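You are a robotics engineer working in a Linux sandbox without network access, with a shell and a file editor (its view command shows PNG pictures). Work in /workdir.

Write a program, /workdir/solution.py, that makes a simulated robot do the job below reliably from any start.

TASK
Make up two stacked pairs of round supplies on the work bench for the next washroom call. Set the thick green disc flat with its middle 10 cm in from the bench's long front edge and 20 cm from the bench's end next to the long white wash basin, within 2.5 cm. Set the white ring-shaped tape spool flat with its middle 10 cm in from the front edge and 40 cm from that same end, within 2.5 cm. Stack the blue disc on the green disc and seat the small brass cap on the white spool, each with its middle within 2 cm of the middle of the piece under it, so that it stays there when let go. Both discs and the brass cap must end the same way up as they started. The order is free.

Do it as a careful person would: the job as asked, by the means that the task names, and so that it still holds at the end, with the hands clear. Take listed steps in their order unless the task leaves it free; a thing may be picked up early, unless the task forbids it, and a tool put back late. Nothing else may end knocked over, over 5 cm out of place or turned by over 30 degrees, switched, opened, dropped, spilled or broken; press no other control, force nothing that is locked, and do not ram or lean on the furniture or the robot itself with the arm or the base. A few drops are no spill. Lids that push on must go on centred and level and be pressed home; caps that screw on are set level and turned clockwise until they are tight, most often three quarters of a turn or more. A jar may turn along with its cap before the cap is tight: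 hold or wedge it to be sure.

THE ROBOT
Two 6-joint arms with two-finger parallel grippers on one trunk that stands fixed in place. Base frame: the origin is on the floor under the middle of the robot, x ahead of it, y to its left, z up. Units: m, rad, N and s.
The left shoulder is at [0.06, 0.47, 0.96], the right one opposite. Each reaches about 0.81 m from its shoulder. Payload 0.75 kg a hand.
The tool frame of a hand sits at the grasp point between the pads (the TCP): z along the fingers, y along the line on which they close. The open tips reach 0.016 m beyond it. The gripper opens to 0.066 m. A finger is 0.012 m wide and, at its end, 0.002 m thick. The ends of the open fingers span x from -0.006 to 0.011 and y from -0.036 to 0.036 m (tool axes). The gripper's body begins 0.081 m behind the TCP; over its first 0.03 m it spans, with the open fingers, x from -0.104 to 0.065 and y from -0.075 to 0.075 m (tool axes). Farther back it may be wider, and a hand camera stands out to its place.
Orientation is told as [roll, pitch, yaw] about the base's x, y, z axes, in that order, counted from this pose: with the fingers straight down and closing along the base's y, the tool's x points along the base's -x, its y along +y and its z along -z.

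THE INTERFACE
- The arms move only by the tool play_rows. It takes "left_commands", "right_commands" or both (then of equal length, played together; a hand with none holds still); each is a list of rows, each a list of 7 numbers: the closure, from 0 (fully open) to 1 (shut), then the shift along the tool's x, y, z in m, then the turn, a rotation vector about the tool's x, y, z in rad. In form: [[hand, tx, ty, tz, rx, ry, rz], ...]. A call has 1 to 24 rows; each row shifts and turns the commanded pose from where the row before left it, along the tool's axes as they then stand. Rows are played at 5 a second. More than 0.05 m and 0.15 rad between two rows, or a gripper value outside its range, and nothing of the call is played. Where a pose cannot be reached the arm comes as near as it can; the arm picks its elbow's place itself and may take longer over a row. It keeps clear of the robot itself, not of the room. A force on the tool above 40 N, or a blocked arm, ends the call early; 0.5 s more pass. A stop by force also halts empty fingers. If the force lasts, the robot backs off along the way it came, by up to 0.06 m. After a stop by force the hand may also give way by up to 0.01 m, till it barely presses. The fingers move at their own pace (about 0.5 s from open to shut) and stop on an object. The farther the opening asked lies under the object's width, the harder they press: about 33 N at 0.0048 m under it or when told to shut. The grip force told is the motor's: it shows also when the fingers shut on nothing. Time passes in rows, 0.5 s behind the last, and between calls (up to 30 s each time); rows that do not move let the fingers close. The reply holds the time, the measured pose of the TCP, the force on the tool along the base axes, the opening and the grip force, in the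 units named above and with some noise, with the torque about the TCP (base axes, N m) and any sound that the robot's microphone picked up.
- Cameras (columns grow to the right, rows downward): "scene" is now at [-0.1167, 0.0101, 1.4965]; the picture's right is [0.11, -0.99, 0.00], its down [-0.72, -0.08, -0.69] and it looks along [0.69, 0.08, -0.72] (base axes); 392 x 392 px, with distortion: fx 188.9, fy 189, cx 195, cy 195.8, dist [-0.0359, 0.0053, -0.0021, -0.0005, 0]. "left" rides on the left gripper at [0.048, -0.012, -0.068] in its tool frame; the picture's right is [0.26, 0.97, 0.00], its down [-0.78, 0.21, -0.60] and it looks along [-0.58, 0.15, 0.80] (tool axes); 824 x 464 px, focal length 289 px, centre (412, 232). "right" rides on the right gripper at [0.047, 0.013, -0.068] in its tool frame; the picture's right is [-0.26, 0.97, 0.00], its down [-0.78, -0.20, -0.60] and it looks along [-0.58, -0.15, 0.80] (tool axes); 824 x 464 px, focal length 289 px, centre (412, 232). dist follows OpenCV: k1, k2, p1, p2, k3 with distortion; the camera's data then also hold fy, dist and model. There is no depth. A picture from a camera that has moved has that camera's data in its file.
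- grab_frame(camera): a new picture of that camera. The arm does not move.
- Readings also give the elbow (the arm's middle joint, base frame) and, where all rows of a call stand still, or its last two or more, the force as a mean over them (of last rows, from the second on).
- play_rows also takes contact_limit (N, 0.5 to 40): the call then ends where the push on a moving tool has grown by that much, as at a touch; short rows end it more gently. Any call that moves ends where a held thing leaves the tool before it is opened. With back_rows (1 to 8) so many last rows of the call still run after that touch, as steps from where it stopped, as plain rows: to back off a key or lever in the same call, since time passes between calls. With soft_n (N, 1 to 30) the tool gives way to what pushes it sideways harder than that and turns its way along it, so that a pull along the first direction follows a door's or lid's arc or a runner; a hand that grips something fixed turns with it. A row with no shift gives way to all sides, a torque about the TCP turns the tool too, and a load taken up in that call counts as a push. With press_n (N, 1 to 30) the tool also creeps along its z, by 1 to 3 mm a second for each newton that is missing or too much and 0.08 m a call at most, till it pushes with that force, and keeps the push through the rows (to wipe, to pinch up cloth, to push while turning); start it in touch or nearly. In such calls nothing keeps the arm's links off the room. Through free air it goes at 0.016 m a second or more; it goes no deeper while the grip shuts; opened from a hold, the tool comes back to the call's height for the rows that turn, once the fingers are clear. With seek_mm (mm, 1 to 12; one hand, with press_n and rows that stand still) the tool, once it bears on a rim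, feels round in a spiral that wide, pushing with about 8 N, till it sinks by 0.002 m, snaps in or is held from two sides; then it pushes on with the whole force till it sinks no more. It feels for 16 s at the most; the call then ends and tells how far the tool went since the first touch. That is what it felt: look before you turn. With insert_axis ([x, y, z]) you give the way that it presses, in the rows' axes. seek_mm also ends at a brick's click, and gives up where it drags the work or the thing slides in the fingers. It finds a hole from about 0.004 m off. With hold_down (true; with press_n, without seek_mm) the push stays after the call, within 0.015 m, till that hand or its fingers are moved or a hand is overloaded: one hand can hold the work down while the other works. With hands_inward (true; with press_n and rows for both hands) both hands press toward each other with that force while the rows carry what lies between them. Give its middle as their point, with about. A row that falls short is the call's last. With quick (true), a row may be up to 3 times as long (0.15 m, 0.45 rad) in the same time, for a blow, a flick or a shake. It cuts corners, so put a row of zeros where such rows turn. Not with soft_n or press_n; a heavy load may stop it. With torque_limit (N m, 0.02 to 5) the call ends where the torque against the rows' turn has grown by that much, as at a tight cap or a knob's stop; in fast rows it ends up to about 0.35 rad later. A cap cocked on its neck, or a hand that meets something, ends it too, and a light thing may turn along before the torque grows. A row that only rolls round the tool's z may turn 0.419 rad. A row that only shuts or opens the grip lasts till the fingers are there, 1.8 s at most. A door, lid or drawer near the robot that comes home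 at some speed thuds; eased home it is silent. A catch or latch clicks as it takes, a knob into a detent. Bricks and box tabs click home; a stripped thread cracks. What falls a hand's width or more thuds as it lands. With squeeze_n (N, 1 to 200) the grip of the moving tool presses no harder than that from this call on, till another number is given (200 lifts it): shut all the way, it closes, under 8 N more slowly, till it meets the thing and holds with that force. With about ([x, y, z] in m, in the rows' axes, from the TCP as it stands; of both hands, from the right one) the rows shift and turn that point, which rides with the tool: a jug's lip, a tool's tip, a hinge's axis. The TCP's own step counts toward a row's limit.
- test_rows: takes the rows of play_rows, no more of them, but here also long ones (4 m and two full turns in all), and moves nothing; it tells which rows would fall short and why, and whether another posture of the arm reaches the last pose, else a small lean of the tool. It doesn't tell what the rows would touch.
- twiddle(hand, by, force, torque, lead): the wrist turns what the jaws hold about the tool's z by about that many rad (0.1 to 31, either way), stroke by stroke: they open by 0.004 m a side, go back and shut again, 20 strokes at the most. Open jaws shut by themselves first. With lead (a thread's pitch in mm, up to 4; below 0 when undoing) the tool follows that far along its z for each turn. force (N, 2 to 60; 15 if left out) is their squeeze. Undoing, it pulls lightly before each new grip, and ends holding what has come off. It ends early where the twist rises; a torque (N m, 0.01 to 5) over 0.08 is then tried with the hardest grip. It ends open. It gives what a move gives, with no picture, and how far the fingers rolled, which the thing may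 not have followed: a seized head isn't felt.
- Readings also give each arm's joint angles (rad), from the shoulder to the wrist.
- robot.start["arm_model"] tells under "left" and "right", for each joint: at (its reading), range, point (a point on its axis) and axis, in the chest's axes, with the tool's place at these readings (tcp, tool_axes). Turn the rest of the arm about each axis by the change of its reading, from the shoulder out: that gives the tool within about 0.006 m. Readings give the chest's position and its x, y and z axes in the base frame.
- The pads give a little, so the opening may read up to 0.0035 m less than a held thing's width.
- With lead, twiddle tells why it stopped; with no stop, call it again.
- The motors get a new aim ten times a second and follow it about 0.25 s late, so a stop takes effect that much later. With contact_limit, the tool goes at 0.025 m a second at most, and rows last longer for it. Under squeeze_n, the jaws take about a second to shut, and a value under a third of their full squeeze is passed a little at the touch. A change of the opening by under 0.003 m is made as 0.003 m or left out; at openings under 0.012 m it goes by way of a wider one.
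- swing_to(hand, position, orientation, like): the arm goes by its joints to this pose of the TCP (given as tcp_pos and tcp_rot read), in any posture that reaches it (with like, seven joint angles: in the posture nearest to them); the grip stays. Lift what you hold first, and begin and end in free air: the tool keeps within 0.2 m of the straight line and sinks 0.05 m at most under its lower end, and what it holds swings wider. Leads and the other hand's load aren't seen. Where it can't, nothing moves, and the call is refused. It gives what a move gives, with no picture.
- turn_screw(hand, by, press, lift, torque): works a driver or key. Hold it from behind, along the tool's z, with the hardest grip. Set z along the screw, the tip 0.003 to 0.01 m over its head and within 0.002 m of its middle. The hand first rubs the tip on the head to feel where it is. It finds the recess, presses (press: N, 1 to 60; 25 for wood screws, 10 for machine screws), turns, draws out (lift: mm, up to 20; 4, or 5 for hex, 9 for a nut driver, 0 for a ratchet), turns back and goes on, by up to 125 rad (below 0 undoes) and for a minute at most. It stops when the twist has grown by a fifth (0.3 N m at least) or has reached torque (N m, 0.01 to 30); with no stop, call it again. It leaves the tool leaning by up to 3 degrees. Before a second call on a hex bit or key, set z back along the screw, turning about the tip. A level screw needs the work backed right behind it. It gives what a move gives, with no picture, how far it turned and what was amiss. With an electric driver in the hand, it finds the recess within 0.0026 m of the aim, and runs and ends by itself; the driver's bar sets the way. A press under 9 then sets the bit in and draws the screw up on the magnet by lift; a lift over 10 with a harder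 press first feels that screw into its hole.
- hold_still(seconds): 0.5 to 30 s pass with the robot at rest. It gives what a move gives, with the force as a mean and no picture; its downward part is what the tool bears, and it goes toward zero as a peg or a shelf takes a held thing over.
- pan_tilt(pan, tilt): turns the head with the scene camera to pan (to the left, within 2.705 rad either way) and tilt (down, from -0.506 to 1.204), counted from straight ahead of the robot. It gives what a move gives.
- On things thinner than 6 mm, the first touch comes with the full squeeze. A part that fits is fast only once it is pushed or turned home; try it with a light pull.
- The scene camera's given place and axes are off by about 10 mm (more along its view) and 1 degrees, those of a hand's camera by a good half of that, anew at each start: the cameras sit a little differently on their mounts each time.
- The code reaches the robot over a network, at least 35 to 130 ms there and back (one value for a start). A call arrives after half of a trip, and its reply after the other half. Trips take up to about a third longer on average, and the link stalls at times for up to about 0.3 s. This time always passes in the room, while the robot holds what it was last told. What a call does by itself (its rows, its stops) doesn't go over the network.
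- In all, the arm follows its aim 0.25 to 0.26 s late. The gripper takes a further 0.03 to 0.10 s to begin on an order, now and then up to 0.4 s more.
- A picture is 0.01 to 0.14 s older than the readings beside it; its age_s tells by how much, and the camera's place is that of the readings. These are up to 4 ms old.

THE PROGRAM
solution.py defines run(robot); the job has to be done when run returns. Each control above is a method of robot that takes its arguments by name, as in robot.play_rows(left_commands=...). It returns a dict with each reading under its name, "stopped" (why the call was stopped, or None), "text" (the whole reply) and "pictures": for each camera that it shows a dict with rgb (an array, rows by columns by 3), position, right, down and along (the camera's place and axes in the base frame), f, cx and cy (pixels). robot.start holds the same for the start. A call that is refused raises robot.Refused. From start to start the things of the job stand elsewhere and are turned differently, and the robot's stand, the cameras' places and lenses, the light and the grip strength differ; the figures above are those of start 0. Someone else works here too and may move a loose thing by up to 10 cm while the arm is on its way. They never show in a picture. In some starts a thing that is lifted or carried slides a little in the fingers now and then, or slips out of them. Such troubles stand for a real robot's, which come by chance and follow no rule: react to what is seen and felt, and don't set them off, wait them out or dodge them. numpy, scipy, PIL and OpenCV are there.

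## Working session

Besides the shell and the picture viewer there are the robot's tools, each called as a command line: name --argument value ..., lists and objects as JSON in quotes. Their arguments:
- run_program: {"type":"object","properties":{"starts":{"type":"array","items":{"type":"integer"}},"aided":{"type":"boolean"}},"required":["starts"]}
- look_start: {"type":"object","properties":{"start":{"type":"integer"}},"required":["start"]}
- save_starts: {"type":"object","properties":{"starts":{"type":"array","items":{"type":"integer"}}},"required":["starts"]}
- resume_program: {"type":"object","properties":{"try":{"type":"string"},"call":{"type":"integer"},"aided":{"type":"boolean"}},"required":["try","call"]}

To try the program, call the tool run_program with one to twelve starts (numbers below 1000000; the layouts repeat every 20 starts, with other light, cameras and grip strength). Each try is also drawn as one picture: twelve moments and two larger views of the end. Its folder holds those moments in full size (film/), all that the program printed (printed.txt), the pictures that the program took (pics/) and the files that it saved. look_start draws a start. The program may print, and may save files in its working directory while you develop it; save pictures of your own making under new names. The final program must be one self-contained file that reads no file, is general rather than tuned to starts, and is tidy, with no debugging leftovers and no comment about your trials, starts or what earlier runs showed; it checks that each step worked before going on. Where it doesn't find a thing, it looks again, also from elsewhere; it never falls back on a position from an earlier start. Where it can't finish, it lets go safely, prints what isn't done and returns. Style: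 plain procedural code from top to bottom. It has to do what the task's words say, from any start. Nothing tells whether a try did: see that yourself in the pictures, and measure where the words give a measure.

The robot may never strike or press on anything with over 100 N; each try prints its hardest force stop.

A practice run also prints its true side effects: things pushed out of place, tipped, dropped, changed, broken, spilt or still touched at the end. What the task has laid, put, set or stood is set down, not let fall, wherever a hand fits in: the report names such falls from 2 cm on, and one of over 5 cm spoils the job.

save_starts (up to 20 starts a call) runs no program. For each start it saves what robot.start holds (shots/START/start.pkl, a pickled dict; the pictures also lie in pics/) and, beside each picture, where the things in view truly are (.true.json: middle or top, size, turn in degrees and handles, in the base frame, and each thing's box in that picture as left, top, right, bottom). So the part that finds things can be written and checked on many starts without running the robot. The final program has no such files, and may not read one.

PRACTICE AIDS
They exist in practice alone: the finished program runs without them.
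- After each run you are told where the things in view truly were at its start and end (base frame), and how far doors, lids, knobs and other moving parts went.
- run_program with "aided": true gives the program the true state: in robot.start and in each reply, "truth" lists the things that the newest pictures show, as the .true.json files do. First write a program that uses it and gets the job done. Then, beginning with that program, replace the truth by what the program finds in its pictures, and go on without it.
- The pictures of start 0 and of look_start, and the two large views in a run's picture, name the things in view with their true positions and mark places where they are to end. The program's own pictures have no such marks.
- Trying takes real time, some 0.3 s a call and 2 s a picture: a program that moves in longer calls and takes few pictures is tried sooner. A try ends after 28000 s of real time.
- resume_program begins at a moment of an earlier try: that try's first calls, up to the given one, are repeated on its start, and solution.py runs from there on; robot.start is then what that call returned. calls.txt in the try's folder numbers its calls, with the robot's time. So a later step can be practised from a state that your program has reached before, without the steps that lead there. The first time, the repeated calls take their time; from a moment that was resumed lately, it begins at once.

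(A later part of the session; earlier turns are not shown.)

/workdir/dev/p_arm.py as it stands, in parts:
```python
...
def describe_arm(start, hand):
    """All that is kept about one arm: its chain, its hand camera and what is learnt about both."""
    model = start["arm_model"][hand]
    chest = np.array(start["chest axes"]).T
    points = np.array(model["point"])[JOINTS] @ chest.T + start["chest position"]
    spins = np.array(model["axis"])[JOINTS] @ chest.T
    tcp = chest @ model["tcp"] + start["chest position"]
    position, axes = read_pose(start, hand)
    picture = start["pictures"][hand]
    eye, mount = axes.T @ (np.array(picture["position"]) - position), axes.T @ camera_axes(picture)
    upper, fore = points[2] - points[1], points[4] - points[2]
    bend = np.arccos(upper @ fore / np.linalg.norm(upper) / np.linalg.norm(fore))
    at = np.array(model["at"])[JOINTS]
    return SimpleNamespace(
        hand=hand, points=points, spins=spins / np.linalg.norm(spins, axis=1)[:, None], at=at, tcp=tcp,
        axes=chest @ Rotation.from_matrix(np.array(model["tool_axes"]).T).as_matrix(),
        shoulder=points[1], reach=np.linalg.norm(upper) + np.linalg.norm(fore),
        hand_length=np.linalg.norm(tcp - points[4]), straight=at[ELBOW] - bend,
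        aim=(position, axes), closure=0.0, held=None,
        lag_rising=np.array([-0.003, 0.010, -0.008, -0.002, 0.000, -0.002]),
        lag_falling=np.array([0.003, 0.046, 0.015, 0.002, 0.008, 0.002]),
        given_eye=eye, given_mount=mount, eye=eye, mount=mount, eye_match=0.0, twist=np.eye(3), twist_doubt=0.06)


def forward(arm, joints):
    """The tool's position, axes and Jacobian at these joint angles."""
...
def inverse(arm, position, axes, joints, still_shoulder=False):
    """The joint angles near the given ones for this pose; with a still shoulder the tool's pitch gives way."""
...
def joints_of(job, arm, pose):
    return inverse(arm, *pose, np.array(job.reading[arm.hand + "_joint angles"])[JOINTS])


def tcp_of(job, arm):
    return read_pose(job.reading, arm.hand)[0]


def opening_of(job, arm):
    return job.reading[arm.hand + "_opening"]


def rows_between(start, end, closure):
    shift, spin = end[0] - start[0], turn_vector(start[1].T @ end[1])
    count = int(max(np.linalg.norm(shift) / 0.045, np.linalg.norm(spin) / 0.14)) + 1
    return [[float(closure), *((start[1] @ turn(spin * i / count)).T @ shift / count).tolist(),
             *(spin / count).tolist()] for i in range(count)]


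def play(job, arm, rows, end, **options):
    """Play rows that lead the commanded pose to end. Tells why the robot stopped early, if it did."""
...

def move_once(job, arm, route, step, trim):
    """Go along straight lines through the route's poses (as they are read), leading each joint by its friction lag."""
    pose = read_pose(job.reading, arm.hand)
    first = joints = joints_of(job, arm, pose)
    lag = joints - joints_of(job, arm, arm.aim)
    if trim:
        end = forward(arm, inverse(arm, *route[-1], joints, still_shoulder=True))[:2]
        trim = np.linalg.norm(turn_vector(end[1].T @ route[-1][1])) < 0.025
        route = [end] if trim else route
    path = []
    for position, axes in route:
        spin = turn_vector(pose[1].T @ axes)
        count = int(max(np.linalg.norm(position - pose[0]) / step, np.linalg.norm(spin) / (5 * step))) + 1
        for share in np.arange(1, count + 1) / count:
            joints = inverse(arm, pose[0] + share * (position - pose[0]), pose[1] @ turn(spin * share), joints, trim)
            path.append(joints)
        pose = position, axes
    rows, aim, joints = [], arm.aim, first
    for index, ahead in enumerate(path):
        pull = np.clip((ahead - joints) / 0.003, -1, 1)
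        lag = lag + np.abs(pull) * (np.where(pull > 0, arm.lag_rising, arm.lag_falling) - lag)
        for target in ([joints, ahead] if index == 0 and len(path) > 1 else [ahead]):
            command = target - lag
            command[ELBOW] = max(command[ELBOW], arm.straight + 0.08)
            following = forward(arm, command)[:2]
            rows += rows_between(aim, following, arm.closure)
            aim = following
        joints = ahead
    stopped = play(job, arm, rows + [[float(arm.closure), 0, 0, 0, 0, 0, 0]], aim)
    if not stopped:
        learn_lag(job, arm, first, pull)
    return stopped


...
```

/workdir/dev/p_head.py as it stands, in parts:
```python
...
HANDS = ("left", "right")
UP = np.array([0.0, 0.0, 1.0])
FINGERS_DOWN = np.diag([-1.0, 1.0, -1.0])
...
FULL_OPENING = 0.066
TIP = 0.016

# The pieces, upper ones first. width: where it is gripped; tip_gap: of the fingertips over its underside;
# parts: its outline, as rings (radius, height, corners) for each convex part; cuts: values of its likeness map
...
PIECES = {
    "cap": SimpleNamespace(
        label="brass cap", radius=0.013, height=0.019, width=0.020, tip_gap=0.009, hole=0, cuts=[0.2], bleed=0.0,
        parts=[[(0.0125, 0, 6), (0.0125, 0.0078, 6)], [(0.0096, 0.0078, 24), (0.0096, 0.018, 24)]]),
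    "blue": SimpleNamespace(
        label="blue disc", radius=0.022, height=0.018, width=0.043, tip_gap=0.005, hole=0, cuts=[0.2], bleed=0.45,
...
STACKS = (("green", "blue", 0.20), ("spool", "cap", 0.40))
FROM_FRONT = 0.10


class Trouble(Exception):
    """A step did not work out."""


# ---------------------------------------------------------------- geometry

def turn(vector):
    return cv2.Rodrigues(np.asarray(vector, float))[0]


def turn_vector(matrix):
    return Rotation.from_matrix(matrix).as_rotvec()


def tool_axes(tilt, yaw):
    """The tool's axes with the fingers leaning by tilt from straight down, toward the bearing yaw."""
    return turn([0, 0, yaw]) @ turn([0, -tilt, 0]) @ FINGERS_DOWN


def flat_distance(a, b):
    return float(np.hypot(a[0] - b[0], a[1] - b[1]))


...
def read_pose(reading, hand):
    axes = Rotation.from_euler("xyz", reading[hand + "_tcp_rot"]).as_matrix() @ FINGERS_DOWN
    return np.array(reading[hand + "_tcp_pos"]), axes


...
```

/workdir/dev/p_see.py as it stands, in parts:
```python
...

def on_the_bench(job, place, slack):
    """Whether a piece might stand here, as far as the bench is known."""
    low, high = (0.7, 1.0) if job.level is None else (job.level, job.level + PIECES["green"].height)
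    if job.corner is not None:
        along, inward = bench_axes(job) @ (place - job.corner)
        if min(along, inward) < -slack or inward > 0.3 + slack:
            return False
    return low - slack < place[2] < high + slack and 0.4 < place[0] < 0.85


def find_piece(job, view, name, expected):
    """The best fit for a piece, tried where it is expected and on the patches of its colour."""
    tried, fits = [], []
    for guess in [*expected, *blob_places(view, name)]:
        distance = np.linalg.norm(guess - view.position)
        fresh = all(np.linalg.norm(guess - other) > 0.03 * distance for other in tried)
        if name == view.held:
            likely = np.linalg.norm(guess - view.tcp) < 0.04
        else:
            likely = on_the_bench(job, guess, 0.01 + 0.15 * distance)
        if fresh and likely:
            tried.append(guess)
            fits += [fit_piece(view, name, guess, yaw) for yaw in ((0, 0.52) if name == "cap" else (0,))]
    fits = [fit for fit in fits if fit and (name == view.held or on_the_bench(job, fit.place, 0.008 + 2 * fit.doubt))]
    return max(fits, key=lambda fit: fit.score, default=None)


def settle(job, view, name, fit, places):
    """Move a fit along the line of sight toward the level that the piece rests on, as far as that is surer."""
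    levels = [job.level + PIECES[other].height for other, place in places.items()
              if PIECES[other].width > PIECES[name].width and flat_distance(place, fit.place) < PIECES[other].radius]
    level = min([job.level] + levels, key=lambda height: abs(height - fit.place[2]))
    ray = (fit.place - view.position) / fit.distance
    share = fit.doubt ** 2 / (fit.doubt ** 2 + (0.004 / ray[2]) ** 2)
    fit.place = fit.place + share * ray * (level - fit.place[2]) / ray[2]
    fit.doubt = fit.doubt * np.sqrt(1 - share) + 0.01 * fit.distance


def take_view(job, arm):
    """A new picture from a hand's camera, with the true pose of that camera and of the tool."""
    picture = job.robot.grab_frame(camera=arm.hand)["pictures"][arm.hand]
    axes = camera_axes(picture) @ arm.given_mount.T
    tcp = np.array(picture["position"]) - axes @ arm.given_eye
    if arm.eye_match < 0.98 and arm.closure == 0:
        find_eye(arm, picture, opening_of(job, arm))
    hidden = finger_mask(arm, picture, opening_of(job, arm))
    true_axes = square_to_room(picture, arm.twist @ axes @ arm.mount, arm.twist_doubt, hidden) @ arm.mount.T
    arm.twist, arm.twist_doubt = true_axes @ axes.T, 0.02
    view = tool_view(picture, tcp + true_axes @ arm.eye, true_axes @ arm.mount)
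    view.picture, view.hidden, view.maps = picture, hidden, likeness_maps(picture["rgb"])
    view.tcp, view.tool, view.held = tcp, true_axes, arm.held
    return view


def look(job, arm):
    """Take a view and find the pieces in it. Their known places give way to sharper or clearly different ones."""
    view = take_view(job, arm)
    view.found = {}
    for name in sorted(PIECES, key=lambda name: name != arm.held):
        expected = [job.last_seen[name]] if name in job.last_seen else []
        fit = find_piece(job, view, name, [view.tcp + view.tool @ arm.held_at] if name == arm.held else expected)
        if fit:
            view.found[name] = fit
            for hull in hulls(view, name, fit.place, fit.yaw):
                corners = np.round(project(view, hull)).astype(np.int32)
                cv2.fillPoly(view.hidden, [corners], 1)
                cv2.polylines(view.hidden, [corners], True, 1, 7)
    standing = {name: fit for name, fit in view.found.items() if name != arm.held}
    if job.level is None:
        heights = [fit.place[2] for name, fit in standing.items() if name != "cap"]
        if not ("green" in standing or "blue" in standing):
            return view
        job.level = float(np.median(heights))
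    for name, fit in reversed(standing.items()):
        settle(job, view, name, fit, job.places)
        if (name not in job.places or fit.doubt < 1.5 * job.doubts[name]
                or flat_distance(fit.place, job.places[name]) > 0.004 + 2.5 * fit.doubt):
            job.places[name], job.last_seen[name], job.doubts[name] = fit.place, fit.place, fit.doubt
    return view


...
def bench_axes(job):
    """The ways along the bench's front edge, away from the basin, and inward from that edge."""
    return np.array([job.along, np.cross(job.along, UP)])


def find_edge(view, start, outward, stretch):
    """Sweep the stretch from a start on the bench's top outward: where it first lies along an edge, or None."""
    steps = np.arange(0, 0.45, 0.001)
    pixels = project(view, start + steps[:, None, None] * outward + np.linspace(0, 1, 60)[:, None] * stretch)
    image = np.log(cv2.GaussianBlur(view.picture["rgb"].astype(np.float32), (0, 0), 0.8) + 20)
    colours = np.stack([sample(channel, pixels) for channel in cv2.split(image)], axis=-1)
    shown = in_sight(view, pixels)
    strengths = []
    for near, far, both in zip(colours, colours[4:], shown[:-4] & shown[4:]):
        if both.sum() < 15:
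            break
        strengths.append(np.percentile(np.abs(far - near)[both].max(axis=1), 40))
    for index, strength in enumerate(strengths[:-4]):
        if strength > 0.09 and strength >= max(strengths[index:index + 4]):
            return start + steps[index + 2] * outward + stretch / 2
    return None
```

View /workdir/pics/a.png

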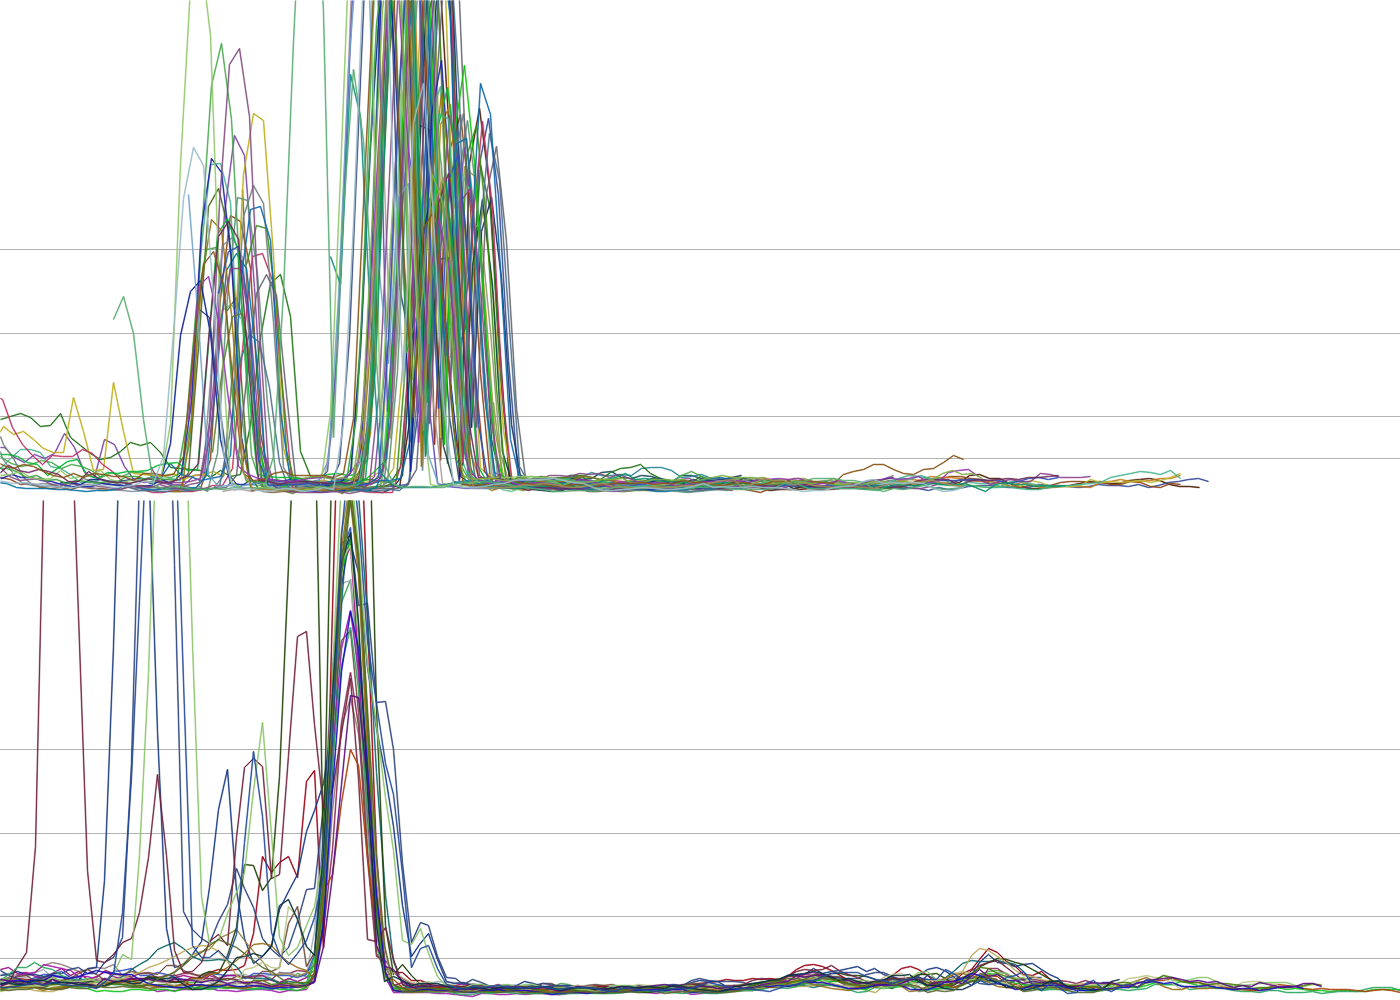

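```bash
cd /workdir; python3 - <<'E'
s=open('dev/p_arm.py').read()
s=s.replace("aim=(position, axes), closure=0.0, held=None,","aim=(position, axes), closure=0.0, held=None, held_at=None, level=None, resting=False,")
s+='''

def move(job, arm, pose, tolerance=0.012, step=0.025):
    """Bring the tool to a true pose along a straight line, and correct it till it is there."""
    arm.resting = False
    for _ in range(5):
        near = np.linalg.norm(tcp_of(job, arm) - pose[0]) < 0.012
        stopped = move_once(job, arm, (pose[0], arm.twist.T @ pose[1]), step, near)
        check_grip(job, arm)
        error = np.linalg.norm(tcp_of(job, arm) - pose[0])
        if error < tolerance:
            return
    if error > tolerance + 0.005:
        raise Trouble(f"the {arm.hand} hand stays {error:.3f} m off its way" + (f" ({stopped})" if stopped else ""))


def shift(job, arm, way):
    """Shift the commanded pose as it is, so that the soft arm leans a little on whatever stops it."""
    end = arm.aim[0] + way, arm.aim[1]
    play(job, arm, rows_between(arm.aim, end, arm.closure) + still_rows(arm, 1), end)


def relax(job, arm):
    """Command the pose at which the arm stays where it is without pushing."""
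    joints = joints_of(job, arm, read_pose(job.reading, arm.hand))
    end = forward(arm, joints - (arm.lag_rising + arm.lag_falling) / 2)[:2]
    play(job, arm, rows_between(arm.aim, end, arm.closure), end)


def set_opening(job, arm, opening):
    arm.closure = max(0.0, 1 - opening / FULL_OPENING)
    play(job, arm, still_rows(arm, 4), arm.aim, squeeze_n=SQUEEZE)


def grips(job, arm, name):
    return abs(opening_of(job, arm) - PIECES[name].width) < 0.008


def check_grip(job, arm):
    if arm.held and not grips(job, arm, arm.held):
        name, arm.held = arm.held, None
        raise Trouble(f"the {PIECES[name].label} slipped out of the {arm.hand} hand")
'''
a=s.index('def move_once');b=s.index('    rows, aim, joints = [], arm.aim, first')
s=s[:a]+'''def still_rows(arm, count):
    return [[float(arm.closure), 0, 0, 0, 0, 0, 0]] * count


def move_once(job, arm, target, step, trim):
    """Go straight to a pose as it is read, leading each joint by its friction lag. A trim spares the shoulder."""
    position, axes = read_pose(job.reading, arm.hand)
    first = joints = joints_of(job, arm, (position, axes))
    lag = joints - joints_of(job, arm, arm.aim)
    if trim:
        end = forward(arm, inverse(arm, *target, joints, still_shoulder=True))[:2]
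        trim = np.linalg.norm(turn_vector(end[1].T @ target[1])) < 0.025
        target = end if trim else target
    way, spin = target[0] - position, turn_vector(axes.T @ target[1])
    count = int(max(np.linalg.norm(way) / step, np.linalg.norm(spin) / (5 * step))) + 1
    path = []
    for share in np.arange(1, count + 1) / count:
        joints = inverse(arm, position + share * way, axes @ turn(spin * share), joints, trim)
        path.append(joints)
'''+s[b:]
s=s.replace("for target in ([joints, ahead] if index == 0 and len(path) > 1 else [ahead]):\n            command = target - lag","for wanted in ([joints, ahead] if index == 0 and count > 1 else [ahead]):\n            command = wanted - lag")
s=s.replace("rows + [[float(arm.closure), 0, 0, 0, 0, 0, 0]], aim)","rows + still_rows(arm, 1), aim)")
open('dev/p_arm.py','w').write(s)

s=open('dev/p_head.py').read()
s=s.replace("TIP = 0.016\n","TIP = 0.016\nSQUEEZE = 20\n")
s=s.replace("FROM_FRONT = 0.10\n",'''FROM_FRONT = 0.10

# Where the hands look over the bench from, as hand, position and tilt; the first two always, the rest at need.
VIEWPOINTS = (("left", (0.40, 0.24, 1.10), 0.45), ("right", (0.42, -0.22, 1.06), 0.40),
              ("left", (0.44, 0.10, 1.04), 0.45), ("right", (0.44, -0.32, 1.04), 0.30),
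              ("left", (0.44, 0.36, 1.04), 0.45), ("right", (0.44, -0.08, 1.04), 0.45),
              ("left", (0.48, 0.22, 1.06), 0.60), ("right", (0.48, -0.20, 1.06), 0.60))
''')
open('dev/p_head.py','w').write(s)

s=open('dev/p_see.py').read()
s=s.replace('''def on_the_bench(job, place, slack):
    """Whether a piece might stand here, as far as the bench is known."""
    low, high = (0.7, 1.0) if job.level is None else (job.level, job.level + PIECES["green"].height)''','''def on_the_bench(job, view, place, slack):
    """Whether a piece might stand here, as far as the bench is known."""
    low, high = (0.7, 1.0) if view.level is None else (view.level, view.level + PIECES["green"].height)''')
s=s.replace("on_the_bench(job, guess,","on_the_bench(job, view, guess,")
s=s.replace('''    fits = [fit for fit in fits if fit and (name == view.held or on_the_bench(job, fit.place, 0.008 + 2 * fit.doubt))]
''','''    fits = [fit for fit in fits if fit and (name == view.held or on_the_bench(job, view, fit.place, 0.008 + 2 * fit.doubt))
            and (fit.score > 0.75 or any(np.linalg.norm(fit.place - place) < 0.02 for place in expected))]
''')
s=s.replace('''def settle(job, view, name, fit, places):''','''def settle(job, view, name, fit):''')
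s=s.replace('''    levels = [job.level + PIECES[other].height for other, place in places.items()''','''    levels = [view.level + PIECES[other].height for other, place in job.places.items()''')
s=s.replace("level = min([job.level] + levels","level = min([view.level] + levels")
s=s.replace("view.tcp, view.tool, view.held = tcp, true_axes, arm.held","view.tcp, view.tool, view.held, view.level = tcp, true_axes, arm.held, arm.level")
s=s.replace('''    if job.level is None:
        heights = [fit.place[2] for name, fit in standing.items() if name != "cap"]
        if not ("green" in standing or "blue" in standing):
            return view
        job.level = float(np.median(heights))
''','''    if arm.level is None:
        heights = [fit.place[2] for name, fit in standing.items() if name != "cap"]
        if not heights:
            return view
        view.level = arm.level = float(np.median(heights))
''')
s=s.replace("settle(job, view, name, fit, job.places)","settle(job, view, name, fit)")
s=s.replace("if strength > 0.09 and","if strength > 0.15 and")
s=s.replace('''        if both.sum() < 15:
            break
        strengths.append(np.percentile(np.abs(far - near)[both].max(axis=1), 40))''','''        if both.sum() >= 15:
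            strengths.append(np.percentile(np.abs(far - near)[both].max(axis=1), 40))
        elif len(strengths) < 20:
            strengths.append(0.0)
        else:
            break''')
s+='''

def measure_bench(job, arm, view):
    """Note where this view shows the bench's front edge and its end, and set the goals by all such points."""
    if view.level is None or not job.places:
        return
    xs, ys, _ = np.array(list(job.places.values())).T
    beside = np.clip(view.position[1], ys.min(), max(ys.min(), ys.max() - 0.15))
    front = find_edge(view, np.array([xs.min(), beside, view.level]), np.array([-1.0, 0, 0]), np.array([0, 0.15, 0]))
    if front is not None:
        job.front_points.append(front)
    if not job.front_points:
        return
    fronts = np.array(job.front_points)
    middle = np.median(fronts, axis=0)
    if arm.hand == "right":
        end = find_edge(view, np.array([middle[0] + 0.012, ys.min(), view.level]), np.array([0, -1.0, 0]),
                        np.array([0.1, 0, 0]))
        if end is not None:
            job.end_points.append(end)
    if job.end_points:
        offsets = fronts - middle
        job.along = np.array([offsets[:, 0] @ offsets[:, 1] / (offsets[:, 1] @ offsets[:, 1] + 0.02), 1, 0])
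        job.along /= np.linalg.norm(job.along)
        job.corner = middle + job.along * (job.along @ (np.median(job.end_points, axis=0) - middle))
        job.goals = {lower: job.corner + [from_end, FROM_FRONT] @ bench_axes(job) for lower, _, from_end in STACKS}
'''
open('dev/p_see.py','w').write(s)
E
cat > dev/p_do.py <<'E'

# ---------------------------------------------------------------- planning

def grasp_pose(name, place, tilt, yaw):
    """The tool's pose with its fingertips low at both sides of a piece, a little past its middle."""
    axes = tool_axes(tilt, yaw)
    lean = np.sin(tilt) * np.array([0.006 * np.cos(yaw), 0.006 * np.sin(yaw), 0.0052])
    return place + lean + UP * PIECES[name].tip_gap - TIP * axes[:, 2], axes


def raised(pose, up, back=0.0):
    """The pose lifted by up, and drawn back along the fingers by back."""
    return pose[0] + up * UP - back * pose[1][:, 2], pose[1]


def hover(pose):
    return raised(pose, 0.065 + 0.05 * pose[1][2, 2], 0.05)


def open_width(name):
    return min(FULL_OPENING, PIECES[name].width + 0.022)


def hand_points(opening):
    """Points on the outside of the fingers, and on the lowest parts of the hand and its camera (tool axes)."""
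    fingers = [[across * (0.0052 + 0.33 * back), side * (opening / 2 + 0.001 + outer * 0.33 * back), TIP - back]
               for back in np.arange(0, 0.061, 0.006) for side in (-1, 1) for across in (-1, 1) for outer in (0, 1)]
    rail = [[0.03, y, z] for y in np.linspace(-0.08, 0.08, 9) for z in (-0.06, -0.08, -0.1)]
    camera = [[x, y, z] for x, z in ((0.045, -0.062), (0.065, -0.072), (0.068, -0.09), (0.068, -0.11))
              for y in (-0.028, 0, 0.028)]
    return np.array(fingers + rail + camera)


def best_yaw(arm, name, place, tilt, places):
    """The cost and yaw of the best grasp at this tilt: within reach and clear of the other pieces."""
    points = hand_points(open_width(name))
    others = [(PIECES[other], spot) for other, spot in places.items()
              if other != name and flat_distance(spot, place) > 0.02]
    bearing = np.arctan2(place[1] - arm.shoulder[1], place[0] - arm.shoulder[0])
    options = [(np.inf, bearing)]
    for swerve in np.radians(np.arange(-90, 91, 15)):
        position, axes = grasp_pose(name, place, tilt, bearing + swerve)
        stretch = np.linalg.norm(position - arm.hand_length * axes[:, 2] - arm.shoulder) / arm.reach
        hand = position + points @ axes.T
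        gap = min((np.maximum(np.hypot(*(hand - spot)[:, :2].T) - piece.radius, hand[:, 2] - spot[2] - piece.height).min()
                   for piece, spot in others), default=1.0)
        if stretch < 0.997 and gap > 0.002:
            cost = (max(0, stretch - 0.92) / 0.03) ** 2 + (max(0, 0.014 - gap) / 0.004) ** 2 + (swerve / 0.7) ** 2
            options.append((cost, bearing + swerve))
    return min(options)


def plan_carry(job, name, origin, target, places):
    """The hand, tilt and yaws that carry a piece best from origin to target, or None."""
    plans = []
    for arm in job.arms.values():
        if max(flat_distance(origin, arm.shoulder), flat_distance(target, arm.shoulder)) > arm.reach + arm.hand_length:
            continue
        for tilt in np.radians(np.arange(20, 51, 5)):
            (cost_up, yaw_up), (cost_down, yaw_down) = (best_yaw(arm, name, end, tilt, places) for end in (origin, target))
            cost = cost_up + cost_down + 2 * ((tilt - 0.35) / 0.3) ** 2
            if cost < np.inf:
                plans.append(SimpleNamespace(cost=cost, arm=arm, name=name, origin=origin, target=target, tilt=tilt,
                                             yaw_up=yaw_up, yaw_down=yaw_down, support=None))
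    return min(plans, key=lambda plan: plan.cost, default=None)


def at_goal(job, lower):
    return lower in job.places and flat_distance(job.places[lower], job.goals[lower]) < 0.013


def stacked(job, lower, upper):
    return lower in job.places and upper in job.places and flat_distance(job.places[lower], job.places[upper]) < 0.011


def finished(job, name):
    return any(at_goal(job, lower) and (name == lower or name == upper and stacked(job, lower, upper))
               for lower, upper, _ in STACKS)


def destination(job, name):
    """Where a piece is to end, and on what."""
    for lower, upper, _ in STACKS:
        if name == upper:
            below = job.places[lower] if at_goal(job, lower) else job.goals[lower]
            return below + UP * PIECES[lower].height, lower
    return job.goals[name], None


def crowding(job, name, place, room):
    """The other pieces that would be nearer than room to this one at that place."""
    return [other for other, spot in job.places.items()
            if other != name and flat_distance(spot, place) < PIECES[name].radius + PIECES[other].radius + room]


def lying_on(job, name):
    return [other for other in crowding(job, name, job.places[name], -0.006) if PIECES[other].width < PIECES[name].width]


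def shoulder_distance(job, place):
    return min(flat_distance(place, arm.shoulder) for arm in job.arms.values())


def free_spots(job, name, origin):
    """Places on the bench where a piece is in nobody's way, the handiest first."""
    target = destination(job, name)[0]
    spots = [job.corner + [along, inward] @ bench_axes(job)
             for along in np.arange(0.06, 0.7, 0.02) for inward in np.arange(0.05, 0.15, 0.02)]
    spots = [spot for spot in spots if not crowding(job, name, spot, 0.035) and flat_distance(spot, origin) > 0.025
             and all(flat_distance(spot, goal) > 0.085 for goal in job.goals.values())
             and shoulder_distance(job, spot) < 0.69]
    return sorted(spots, key=lambda spot: flat_distance(spot, origin) + 0.5 * flat_distance(spot, target)
                  + 2 * max(0, shoulder_distance(job, spot) - 0.65))


def plan_aside(job, name):
    """A plan to set a piece aside, at a spot from where it can go on to its end."""
    origin, (target, support) = job.places[name], destination(job, name)
    later = {**job.places, **job.goals} if support else job.places
    for spot in free_spots(job, name, origin)[:40]:
        plan = plan_carry(job, name, origin, spot, job.places)
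        if plan and (plan.cost < 30) and plan_carry(job, name, spot, target, later):
            return plan
    return None


def plan_home(job, name):
    """A plan to bring a piece to its end, if all is ready there."""
    target, support = destination(job, name)
    if support and not at_goal(job, support) or set(crowding(job, name, target, 0.02)) - {support}:
        return None
    plan = plan_carry(job, name, job.places[name], target, job.places)
    if plan:
        plan.support = support
    return plan


def next_plan(job):
    """What to carry next. Far pieces come nearer first, while the bench is free for a flat hand."""
    lowers, uppers, _ = zip(*STACKS)
    open_names = [name for name in lowers + uppers if name in job.places and not finished(job, name)]
    loose = [name for name in open_names if not lying_on(job, name)]
    far = [name for name in loose if name in uppers and shoulder_distance(job, job.places[name]) > 0.715]
    in_the_way = [other for name in open_names if name in lowers
                  for other in lying_on(job, name) + crowding(job, name, job.goals[name], 0.02) if other in loose]
    ready = [name for name in loose if name in lowers or at_goal(job, destination(job, name)[1])]
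    for planner, names in ((plan_aside, far), (plan_home, loose), (plan_aside, in_the_way + ready + loose)):
        for name in names:
            plan = planner(job, name)
            if plan:
                return plan
    return None


# ---------------------------------------------------------------- the steps

def overview_pose(hand, position, tilt):
    """A pose that has the front edge of the bench run across the hand's picture."""
    return np.array(position), tool_axes(tilt, -0.26 if hand == "left" else 0.26)


def rest_pose(hand):
    return overview_pose(hand, (0.36, 0.38 if hand == "left" else -0.38, 1.12), 0.35)


def rest(job, arm):
    if not arm.resting:
        move(job, arm, rest_pose(arm.hand), tolerance=0.03)
        arm.resting = True


def make_room(job, arm):
    for other in job.arms.values():
        if other is not arm:
            rest(job, other)


def get_ready(job):
    """Bring both hands to rest by a move that also tells what pose is commanded."""
    for arm in job.arms.values():
        position, axes = rest_pose(arm.hand)
        angles = Rotation.from_matrix(axes @ FINGERS_DOWN).as_euler("xyz")
        try:
            job.reading = job.robot.swing_to(hand=arm.hand, position=position.tolist(), orientation=angles.tolist())
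            arm.aim = read_pose(job.reading, arm.hand) if job.reading["stopped"] else (position, axes)
        except job.robot.Refused:
            rest(job, arm)
        set_opening(job, arm, FULL_OPENING)
        arm.resting = True


def survey(job):
    """Find all pieces anew, and the bench if it isn't known yet, from as many viewpoints as it takes."""
    job.places = {}
    bench_known = job.corner is not None
    for count, (hand, position, tilt) in enumerate(VIEWPOINTS, 1):
        arm = job.arms[hand]
        make_room(job, arm)
        move(job, arm, overview_pose(hand, position, tilt), tolerance=0.03)
        view = look(job, arm)
        if not bench_known:
            measure_bench(job, arm, view)
        ready = bench_known or (min(len(job.front_points), len(job.end_points)) >= 2
                                and all(arm.eye_match for arm in job.arms.values()))
        if count >= 2 and ready and len(job.places) == len(PIECES):
            return
    if job.corner is None:
        raise Trouble("the bench's corner is not to be seen")


def sighting(view, name):
    if name not in view.found:
        raise Trouble(f"the {PIECES[name].label} is not where it was")
    return view.found[name].place


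def pick_up(job, plan):
    """Grip a piece. False if it turns out to stand elsewhere, so that the plan has to be made again."""
    arm, name = plan.arm, plan.name
    make_room(job, arm)
    pose = grasp_pose(name, plan.origin, plan.tilt, plan.yaw_up)
    move(job, arm, hover(pose))
    set_opening(job, arm, open_width(name))
    for up, back in ((0.012, 0.018), (0, 0)):
        place = sighting(look(job, arm), name)
        if flat_distance(place, plan.origin) > 0.012:
            move(job, arm, hover(pose))
            return False
        pose = grasp_pose(name, place, plan.tilt, plan.yaw_up)
        move(job, arm, raised(pose, up, back), tolerance=0.003, step=0.01)
    for _ in range(3):
        view = look(job, arm)
        place = sighting(view, name)
        pose = grasp_pose(name, place, plan.tilt, plan.yaw_up)
        if np.linalg.norm(pose[0] - view.tcp) < 0.0035:
            break
        if flat_distance(pose[0], view.tcp) > 0.012:
            raise Trouble(f"the {PIECES[name].label} is not between the fingers")
        move(job, arm, pose, tolerance=0.002, step=0.01)
    arm.level = place[2] - sum(PIECES[other].height for other in job.places if name in lying_on(job, other))
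    set_opening(job, arm, 0)
    if not grips(job, arm, name):
        raise Trouble(f"the fingers missed the {PIECES[name].label}")
    arm.held, arm.held_at = name, view.tool.T @ (place - view.tcp) * [1, 0, 1]
    del job.places[name]
    return True


def holding_pose(arm, place, tilt, yaw):
    """The tool's pose that brings the held piece to this place."""
    axes = tool_axes(tilt, yaw)
    return place - axes @ arm.held_at, axes


def carry_height(job, arm, origin, target):
    """How high the held piece has to go: low, but over all that stands along its way."""
    way = np.linspace(origin, target, 30)
    near = {other for point in way for other in crowding(job, arm.held, point, 0.03)}
    tops = [job.places[other][2] + PIECES[other].height + 0.014 for other in near]
    return max([arm.level + 0.02] + tops)


def carry(job, plan):
    """Lift the held piece a little, and bring it over its target."""
    arm = plan.arm
    origin = tcp_of(job, arm) + tool_axes(plan.tilt, plan.yaw_up) @ arm.held_at
    height = carry_height(job, arm, origin, plan.target)
    lifted = raised(holding_pose(arm, origin, plan.tilt, plan.yaw_up), 0.75 * (height - origin[2]), 0.3 * (height - origin[2]))
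    move(job, arm, lifted, tolerance=0.005, step=0.01)
    move(job, arm, holding_pose(arm, np.r_[plan.target[:2], height], plan.tilt, plan.yaw_down), tolerance=0.006, step=0.015)


def aim_held(job, plan):
    """See how the held piece sits in the hand now, and where exactly it is to go."""
    arm = plan.arm
    view = look(job, arm)
    if arm.held in view.found:
        arm.held_at = view.tool.T @ (view.found[arm.held].place - view.tcp)
    if plan.support:
        top = sighting(view, plan.support) + UP * PIECES[plan.support].height
        if flat_distance(top, plan.target) > 0.015:
            raise Trouble(f"the {PIECES[plan.support].label} has been moved")
        plan.target = top
    else:
        plan.target = np.r_[plan.target[:2], arm.level]
    if set(crowding(job, arm.held, plan.target, 0.005)) - {plan.support}:
        raise Trouble(f"the place for the {PIECES[arm.held].label} is taken")
    return plan.target - view.tcp - view.tool @ arm.held_at


def touch_down(job, arm, gap):
    """Lower the held piece by the gap under it, and on till it bears."""
    for depth in [gap + 0.003] + [0.004] * 3:
        before = tcp_of(job, arm)[2]
        shift(job, arm, -depth * UP)
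        if before - tcp_of(job, arm)[2] < depth - 0.002:
            break
    relax(job, arm)


def let_go(job, arm, opening):
    """Open the fingers and draw the hand back up."""
    arm.held = None
    set_opening(job, arm, opening)
    position, axes = read_pose(job.reading, arm.hand)
    pose = position, arm.twist @ axes
    if arm.level is not None and position[2] < arm.level + 0.07:
        move(job, arm, raised(pose, 0.02, 0.01), step=0.01)
        move(job, arm, hover(pose), step=0.015)
    set_opening(job, arm, FULL_OPENING)


def put_down(job, plan):
    """Centre the held piece just over its target, set it down and see that it stays there."""
    arm, name = plan.arm, plan.name
    way = aim_held(job, plan)
    for _ in range(3):
        move(job, arm, holding_pose(arm, plan.target + 0.006 * UP, plan.tilt, plan.yaw_down), tolerance=0.002, step=0.01)
        way = aim_held(job, plan)
        if np.hypot(*way[:2]) < (0.0025 if plan.support else 0.005):
            break
    touch_down(job, arm, max(0.0, -way[2]))
    job.last_seen[name] = plan.target
    let_go(job, arm, open_width(name))
    sighting(look(job, arm), name)


def recover(job):
    """Set down what a hand still holds, on a free spot if it can get there, and open the hands."""
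    for arm in job.arms.values():
        if arm.held:
            here = tcp_of(job, arm) + arm.twist @ read_pose(job.reading, arm.hand)[1] @ arm.held_at
            try:
                carry_aside(job, arm, here)
            except Trouble as trouble:
                print(f"Note: {trouble}.")
        if arm.held:
            touch_down(job, arm, max(0.0, tcp_of(job, arm)[2] - arm.level - 0.02))
        if not arm.resting:
            let_go(job, arm, max(opening_of(job, arm) + 0.022, 0.05))


def carry_aside(job, arm, here):
    tool = arm.twist @ read_pose(job.reading, arm.hand)[1][:, 2]
    tilt, yaw = np.arccos(-tool[2]), np.arctan2(tool[1], tool[0])
    for spot in free_spots(job, arm.held, here):
        cost, yaw_down = best_yaw(arm, arm.held, spot, tilt, job.places)
        if cost < 6:
            plan = SimpleNamespace(arm=arm, name=arm.held, target=spot, tilt=tilt, yaw_up=yaw, yaw_down=yaw_down, support=None)
            carry(job, plan)
            put_down(job, plan)
            return


def work(job):
    """Carry piece after piece till a fresh survey shows nothing more that can be done."""
    surveyed = False
    for _ in range(30):
        plan = next_plan(job) if job.places else None
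        if plan is None and surveyed:
            return
        try:
            if plan is None:
                survey(job)
                surveyed = True
            else:
                surveyed = False
                if pick_up(job, plan):
                    carry(job, plan)
                    put_down(job, plan)
        except Trouble as trouble:
            print(f"Note: {trouble}.")
            recover(job)
            job.places = {}


def run(robot):
    job = SimpleNamespace(
        robot=robot, reading=robot.start, arms={hand: describe_arm(robot.start, hand) for hand in HANDS},
        places={}, doubts={}, last_seen={}, front_points=[], end_points=[], corner=None, along=None, goals={})
    try:
        get_ready(job)
        work(job)
        for arm in job.arms.values():
            rest(job, arm)
    except (Trouble, robot.Refused) as trouble:
        print(f"Stopped: {trouble}.")
        recover(job)
    left_over = [piece.label for name, piece in PIECES.items() if not (job.goals and finished(job, name))]
    print("Not in place: " + ", ".join(left_over) + "." if left_over else "Both stacks are in place.")
E
cat > dev/dbg.py <<'E'


# ---- debugging wrappers
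import pickle, traceback
np.set_printoptions(precision=1,suppress=True,linewidth=220)
NM={'rim block':'green','cistern tablet':'blue','thread tape spool':'spool','brass stop end':'cap'}
LOG=[];OUT=[]
def say(*a): OUT.append(' '.join(str(x) for x in a))
def _wrap():
    g=globals();o={k:g[k] for k in('move_once','look','next_plan','shift','relax','set_opening','run','measure_bench')}
    def move_once(job,arm,target,step,trim):
        st=o['move_once'](job,arm,target,step,trim);h=arm.hand
        say('  %5.1f move'%job.reading['clock'],h[0],target[0]*1e3,'trim' if trim else '','err',(tcp_of(job,arm)-target[0])*1e3,'elb %.2f'%job.reading[h+'_joint angles'][3],'F',job.reading[h+'_wrist_force'],'op',job.reading[h+'_opening'],st or '',job.reading.get('sound') or '')
        return st
    def shift(job,arm,way):
        b=tcp_of(job,arm);o['shift'](job,arm,way);say('        shift',way*1e3,(tcp_of(job,arm)-b)*1e3,job.reading[arm.hand+'_wrist_force'],job.reading['stopped'] or '')
    def relax(job,arm):
        b=tcp_of(job,arm);o['relax'](job,arm);say('        relax',(tcp_of(job,arm)-b)*1e3,job.reading[arm.hand+'_wrist_force'],job.reading['stopped'] or '')
    def set_opening(job,arm,w):
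        b=tcp_of(job,arm);o['set_opening'](job,arm,w);say('        opening',round(w,4),opening_of(job,arm),job.reading[arm.hand+'_grasp_force'],(tcp_of(job,arm)-b)*1e3,job.reading['stopped'] or '')
    def look(job,arm):
        gf=job.robot.grab_frame;box={}
        class R:
            def grab_frame(s,camera): box['r']=gf(camera=camera);return box['r']
        real=job.robot;job.robot=R()
        pre=pickle.dumps((arm,job.reading,job.places,job.doubts,job.last_seen,job.corner,job.along))
        try: v=o['look'](job,arm)
        finally: job.robot=real
        T={NM[t['name']]:np.r_[t['centre'][:2],t['foot_top_z'][0]] for t in box['r'].get('truth',[]) if t['name'] in NM}
        LOG.append(dict(pre=pre,p=v.picture,T=T))
        s=''
        for n,f in v.found.items(): s+=' |%s %s%s %.2f d%.0f'%(n,np.round(f.place*1e3).astype(int),np.round((f.place-T[n])*1e3).astype(int) if n in T else '',f.score,f.doubt*1e3)
        if arm.held in v.found: s+=' held_at %s'%(v.tool.T@(v.found[arm.held].place-v.tcp)*1e3)
        say('        LOOK',len(LOG)-1,arm.hand[0],'tw',np.degrees(turn_vector(arm.twist)),'eye %.2f'%arm.eye_match,s)
        return v
    def measure_bench(job,arm,view):
        o['measure_bench'](job,arm,view);say('        bench',np.array(job.front_points).reshape(-1,3)[:,0]*1e3,np.array(job.end_points).reshape(-1,3)[:,1]*1e3,{k:v*1e3 for k,v in job.goals.items()})
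    def next_plan(job):
        p=o['next_plan'](job)
        say('PLAN',p and (p.name,p.arm.hand,p.origin*1e3,p.target*1e3,p.support,'tilt %.0f yaw %.0f %.0f cost %.1f'%(*np.degrees([p.tilt,p.yaw_up,p.yaw_down]),p.cost)))
        return p
    def run(robot):
        try: o['run'](robot)
        finally:
            open('trace.txt','w').write('\n'.join(OUT)+'\n');pickle.dump(LOG,open('log.pkl','wb'))
    import builtins
    def pr(*a): say('PRINT',*a);builtins.print(*a)
    g.update(move_once=move_once,look=look,next_plan=next_plan,shift=shift,relax=relax,set_opening=set_opening,run=run,measure_bench=measure_bench,print=pr)
_wrap()
E
cat > dev/build.sh <<'E'
#!/bin/bash
cd /workdir
if [ "$1" = final ]; then cat dev/p_head.py dev/p_arm.py dev/p_see.py dev/p_do.py > solution.py
else cat dev/p_head.py dev/p_arm.py dev/p_see.py dev/p_do.py dev/dbg.py > solution.py; fi
python3 -c "import solution" && wc -l solution.py; rm -rf __pycache__
E
chmod +x dev/build.sh; dev/build.sh
```

```text
1082 solution.py
```

run_program --starts '[0]' --aided true

```text
start 0: the program crashed; ended at 277 s after 174 calls; force stops 3, the hardest at 43 N; side effects: stop ends tipped; tape spool doesn't lie flat; picture: runs/008_start0/film.png
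truly, at the start (base frame, m): rim block middle [0.563, -0.231, 0.871], turned 148.0 degrees; thread tape spool middle [0.592, 0.421, 0.867], turned -105.0 degrees; cistern tablet middle [0.615, 0.074, 0.869], turned 67.0 degrees; brass stop end middle [0.582, 0.268, 0.869], turned 98.0 degrees
truly, at the end (base frame, m): rim block middle [0.597, -0.063, 0.871], turned 160.0 degrees; thread tape spool middle [0.589, 0.147, 0.88], turned -70.0 degrees; cistern tablet middle [0.599, -0.064, 0.891], turned 81.0 degrees; brass stop end middle [0.557, 0.17, 0.869], turned 18.0 degrees; strength tester pen middle [0.782, 0.222, 0.869], turned -90.0 degrees; mixing paddle middle [0.852, 0.205, 0.864], turned -90.0 degrees; mixing beaker middle [0.827, 0.36, 0.918], turned -90.0 degrees; floor cleaner trigger middle [0.803, 0.02, 1.041], turned to -0.0 degrees (shut 0.0, open 20.0); floor cleaner refill bottle middle [0.837, 0.02, 0.952], turned 0.0 degrees; furred drain grate middle [0.792, 0.46, 0.862], turned 180.0 degrees; floor cleaner sprayer head middle [0.834, 0.02, 0.982], turned 0.0 degrees; hygiene swab middle [0.76, -0.143, 0.865], turned 180.0 degrees
truly, parts that move: kitchen scale tare button slides from 0 (shut) to 2 (open) mm: -0 at the start, -0 to -0 on the way, -0 at the end; floor cleaner trigger turns from 0 (shut) to 20 (open) degrees: -0 at the start, -0 to -0 on the way, -0 at the end; glass cleaner trigger turns from 0 (shut) to 20 (open) degrees: -0 at the start, -0 to -0 on the way, -0 at the end; scrubber on-off key slides from 0 (shut) to 4 (open) mm: -0 at the start, -0 to -0 on the way, -0 at the end; scrubber brush turns from 0 (shut) to 360 (open) degrees: 0 at the start, 0 to 0 on the way, 0 at the end
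left hand stays 0.037 m off its way.
Stopped: the left hand stays 0.067 m off its way.
Traceback (most recent call last):
  File "solution.py", line 1011, in work
    if pick_up(job, plan):
       ~~~~~~~^^^^^^^^^^^
  File "solution.py", line 865, in pick_up
    move(job, arm, hover(pose))
    ~~~~^^^^^^^^^^^^^^^^^^^^^^^
  File "solution.py", line 236, in move
    raise Trouble(f"the {arm.hand} hand stays {error:.3f} m off its way" + (f" ({stopped})" if stopped else ""))
<run_path>.Trouble: the left hand stays 0.037 m off its way

During handling of the above exception, another exception occurred:

Traceback (most recent call last):
  File "solution.py", line 1026, in run
    work(job)
    ~~~~^^^^^
  File "solution.py", line 1016, in work
    recover(job)
    ~~~~~~~^^^^^
  File "solution.py", line 983, in recover
    let_go(job, arm, max(opening_of(job, arm) + 0.022, 0.05))
    ~~~~~~^^^^^^^^^^^^^^^^^^^^^^^^^^^^^^^^^^^^^^^^^^^^^^^^^^^
  File "solution.py", line 951, in let_go
    move(job, arm, raised(pose, 0.02, 0.01), step=0.01)
    ~~~~^^^^^^^^^^^^^^^^^^^^^^^^^^^^^^^^^^^^^^^^^^^^^^^
  File "solution.py", line 236, in move
    raise Trouble(f"the {arm.hand} hand stays {error:.3f} m off its way" + (f" ({stopped})" if stopped else ""))
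<run_path>.Trouble: the left hand stays 0.067 m off its way

During handling of the above exception, another exception occurred:

Traceback (most recent call last):
  File "solution.py", line 1076, in run
    try: o['run'](robot)
         ~~~~~~~~^^^^^^^
  File "solution.py", line 1031, in run
    recover(job)
    ~~~~~~~^^^^^
  File "solution.py", line 983, in recover
    let_go(job, arm, max(opening_of(job, arm) + 0.022, 0.05))
    ~~~~~~^^^^^^^^^^^^^^^^^^^^^^^^^^^^^^^^^^^^^^^^^^^^^^^^^^^
  File "solution.py", line 951, in let_go
    move(job, arm, raised(pose, 0.02, 0.01), step=0.01)
    ~~~~^^^^^^^^^^^^^^^^^^^^^^^^^^^^^^^^^^^^^^^^^^^^^^^
  File "solution.py", line 236, in move
    raise Trouble(f"the {arm.hand} hand stays {error:.3f} m off its way" + (f" ({stopped})" if stopped else ""))
<run_path>.Trouble: the left hand stays 0.045 m off its way (stopped in row 7 (left hand): the force on the tool passed its limit at 40 N (the readings are from after the stop); the commanded pose is now the measured one)
```

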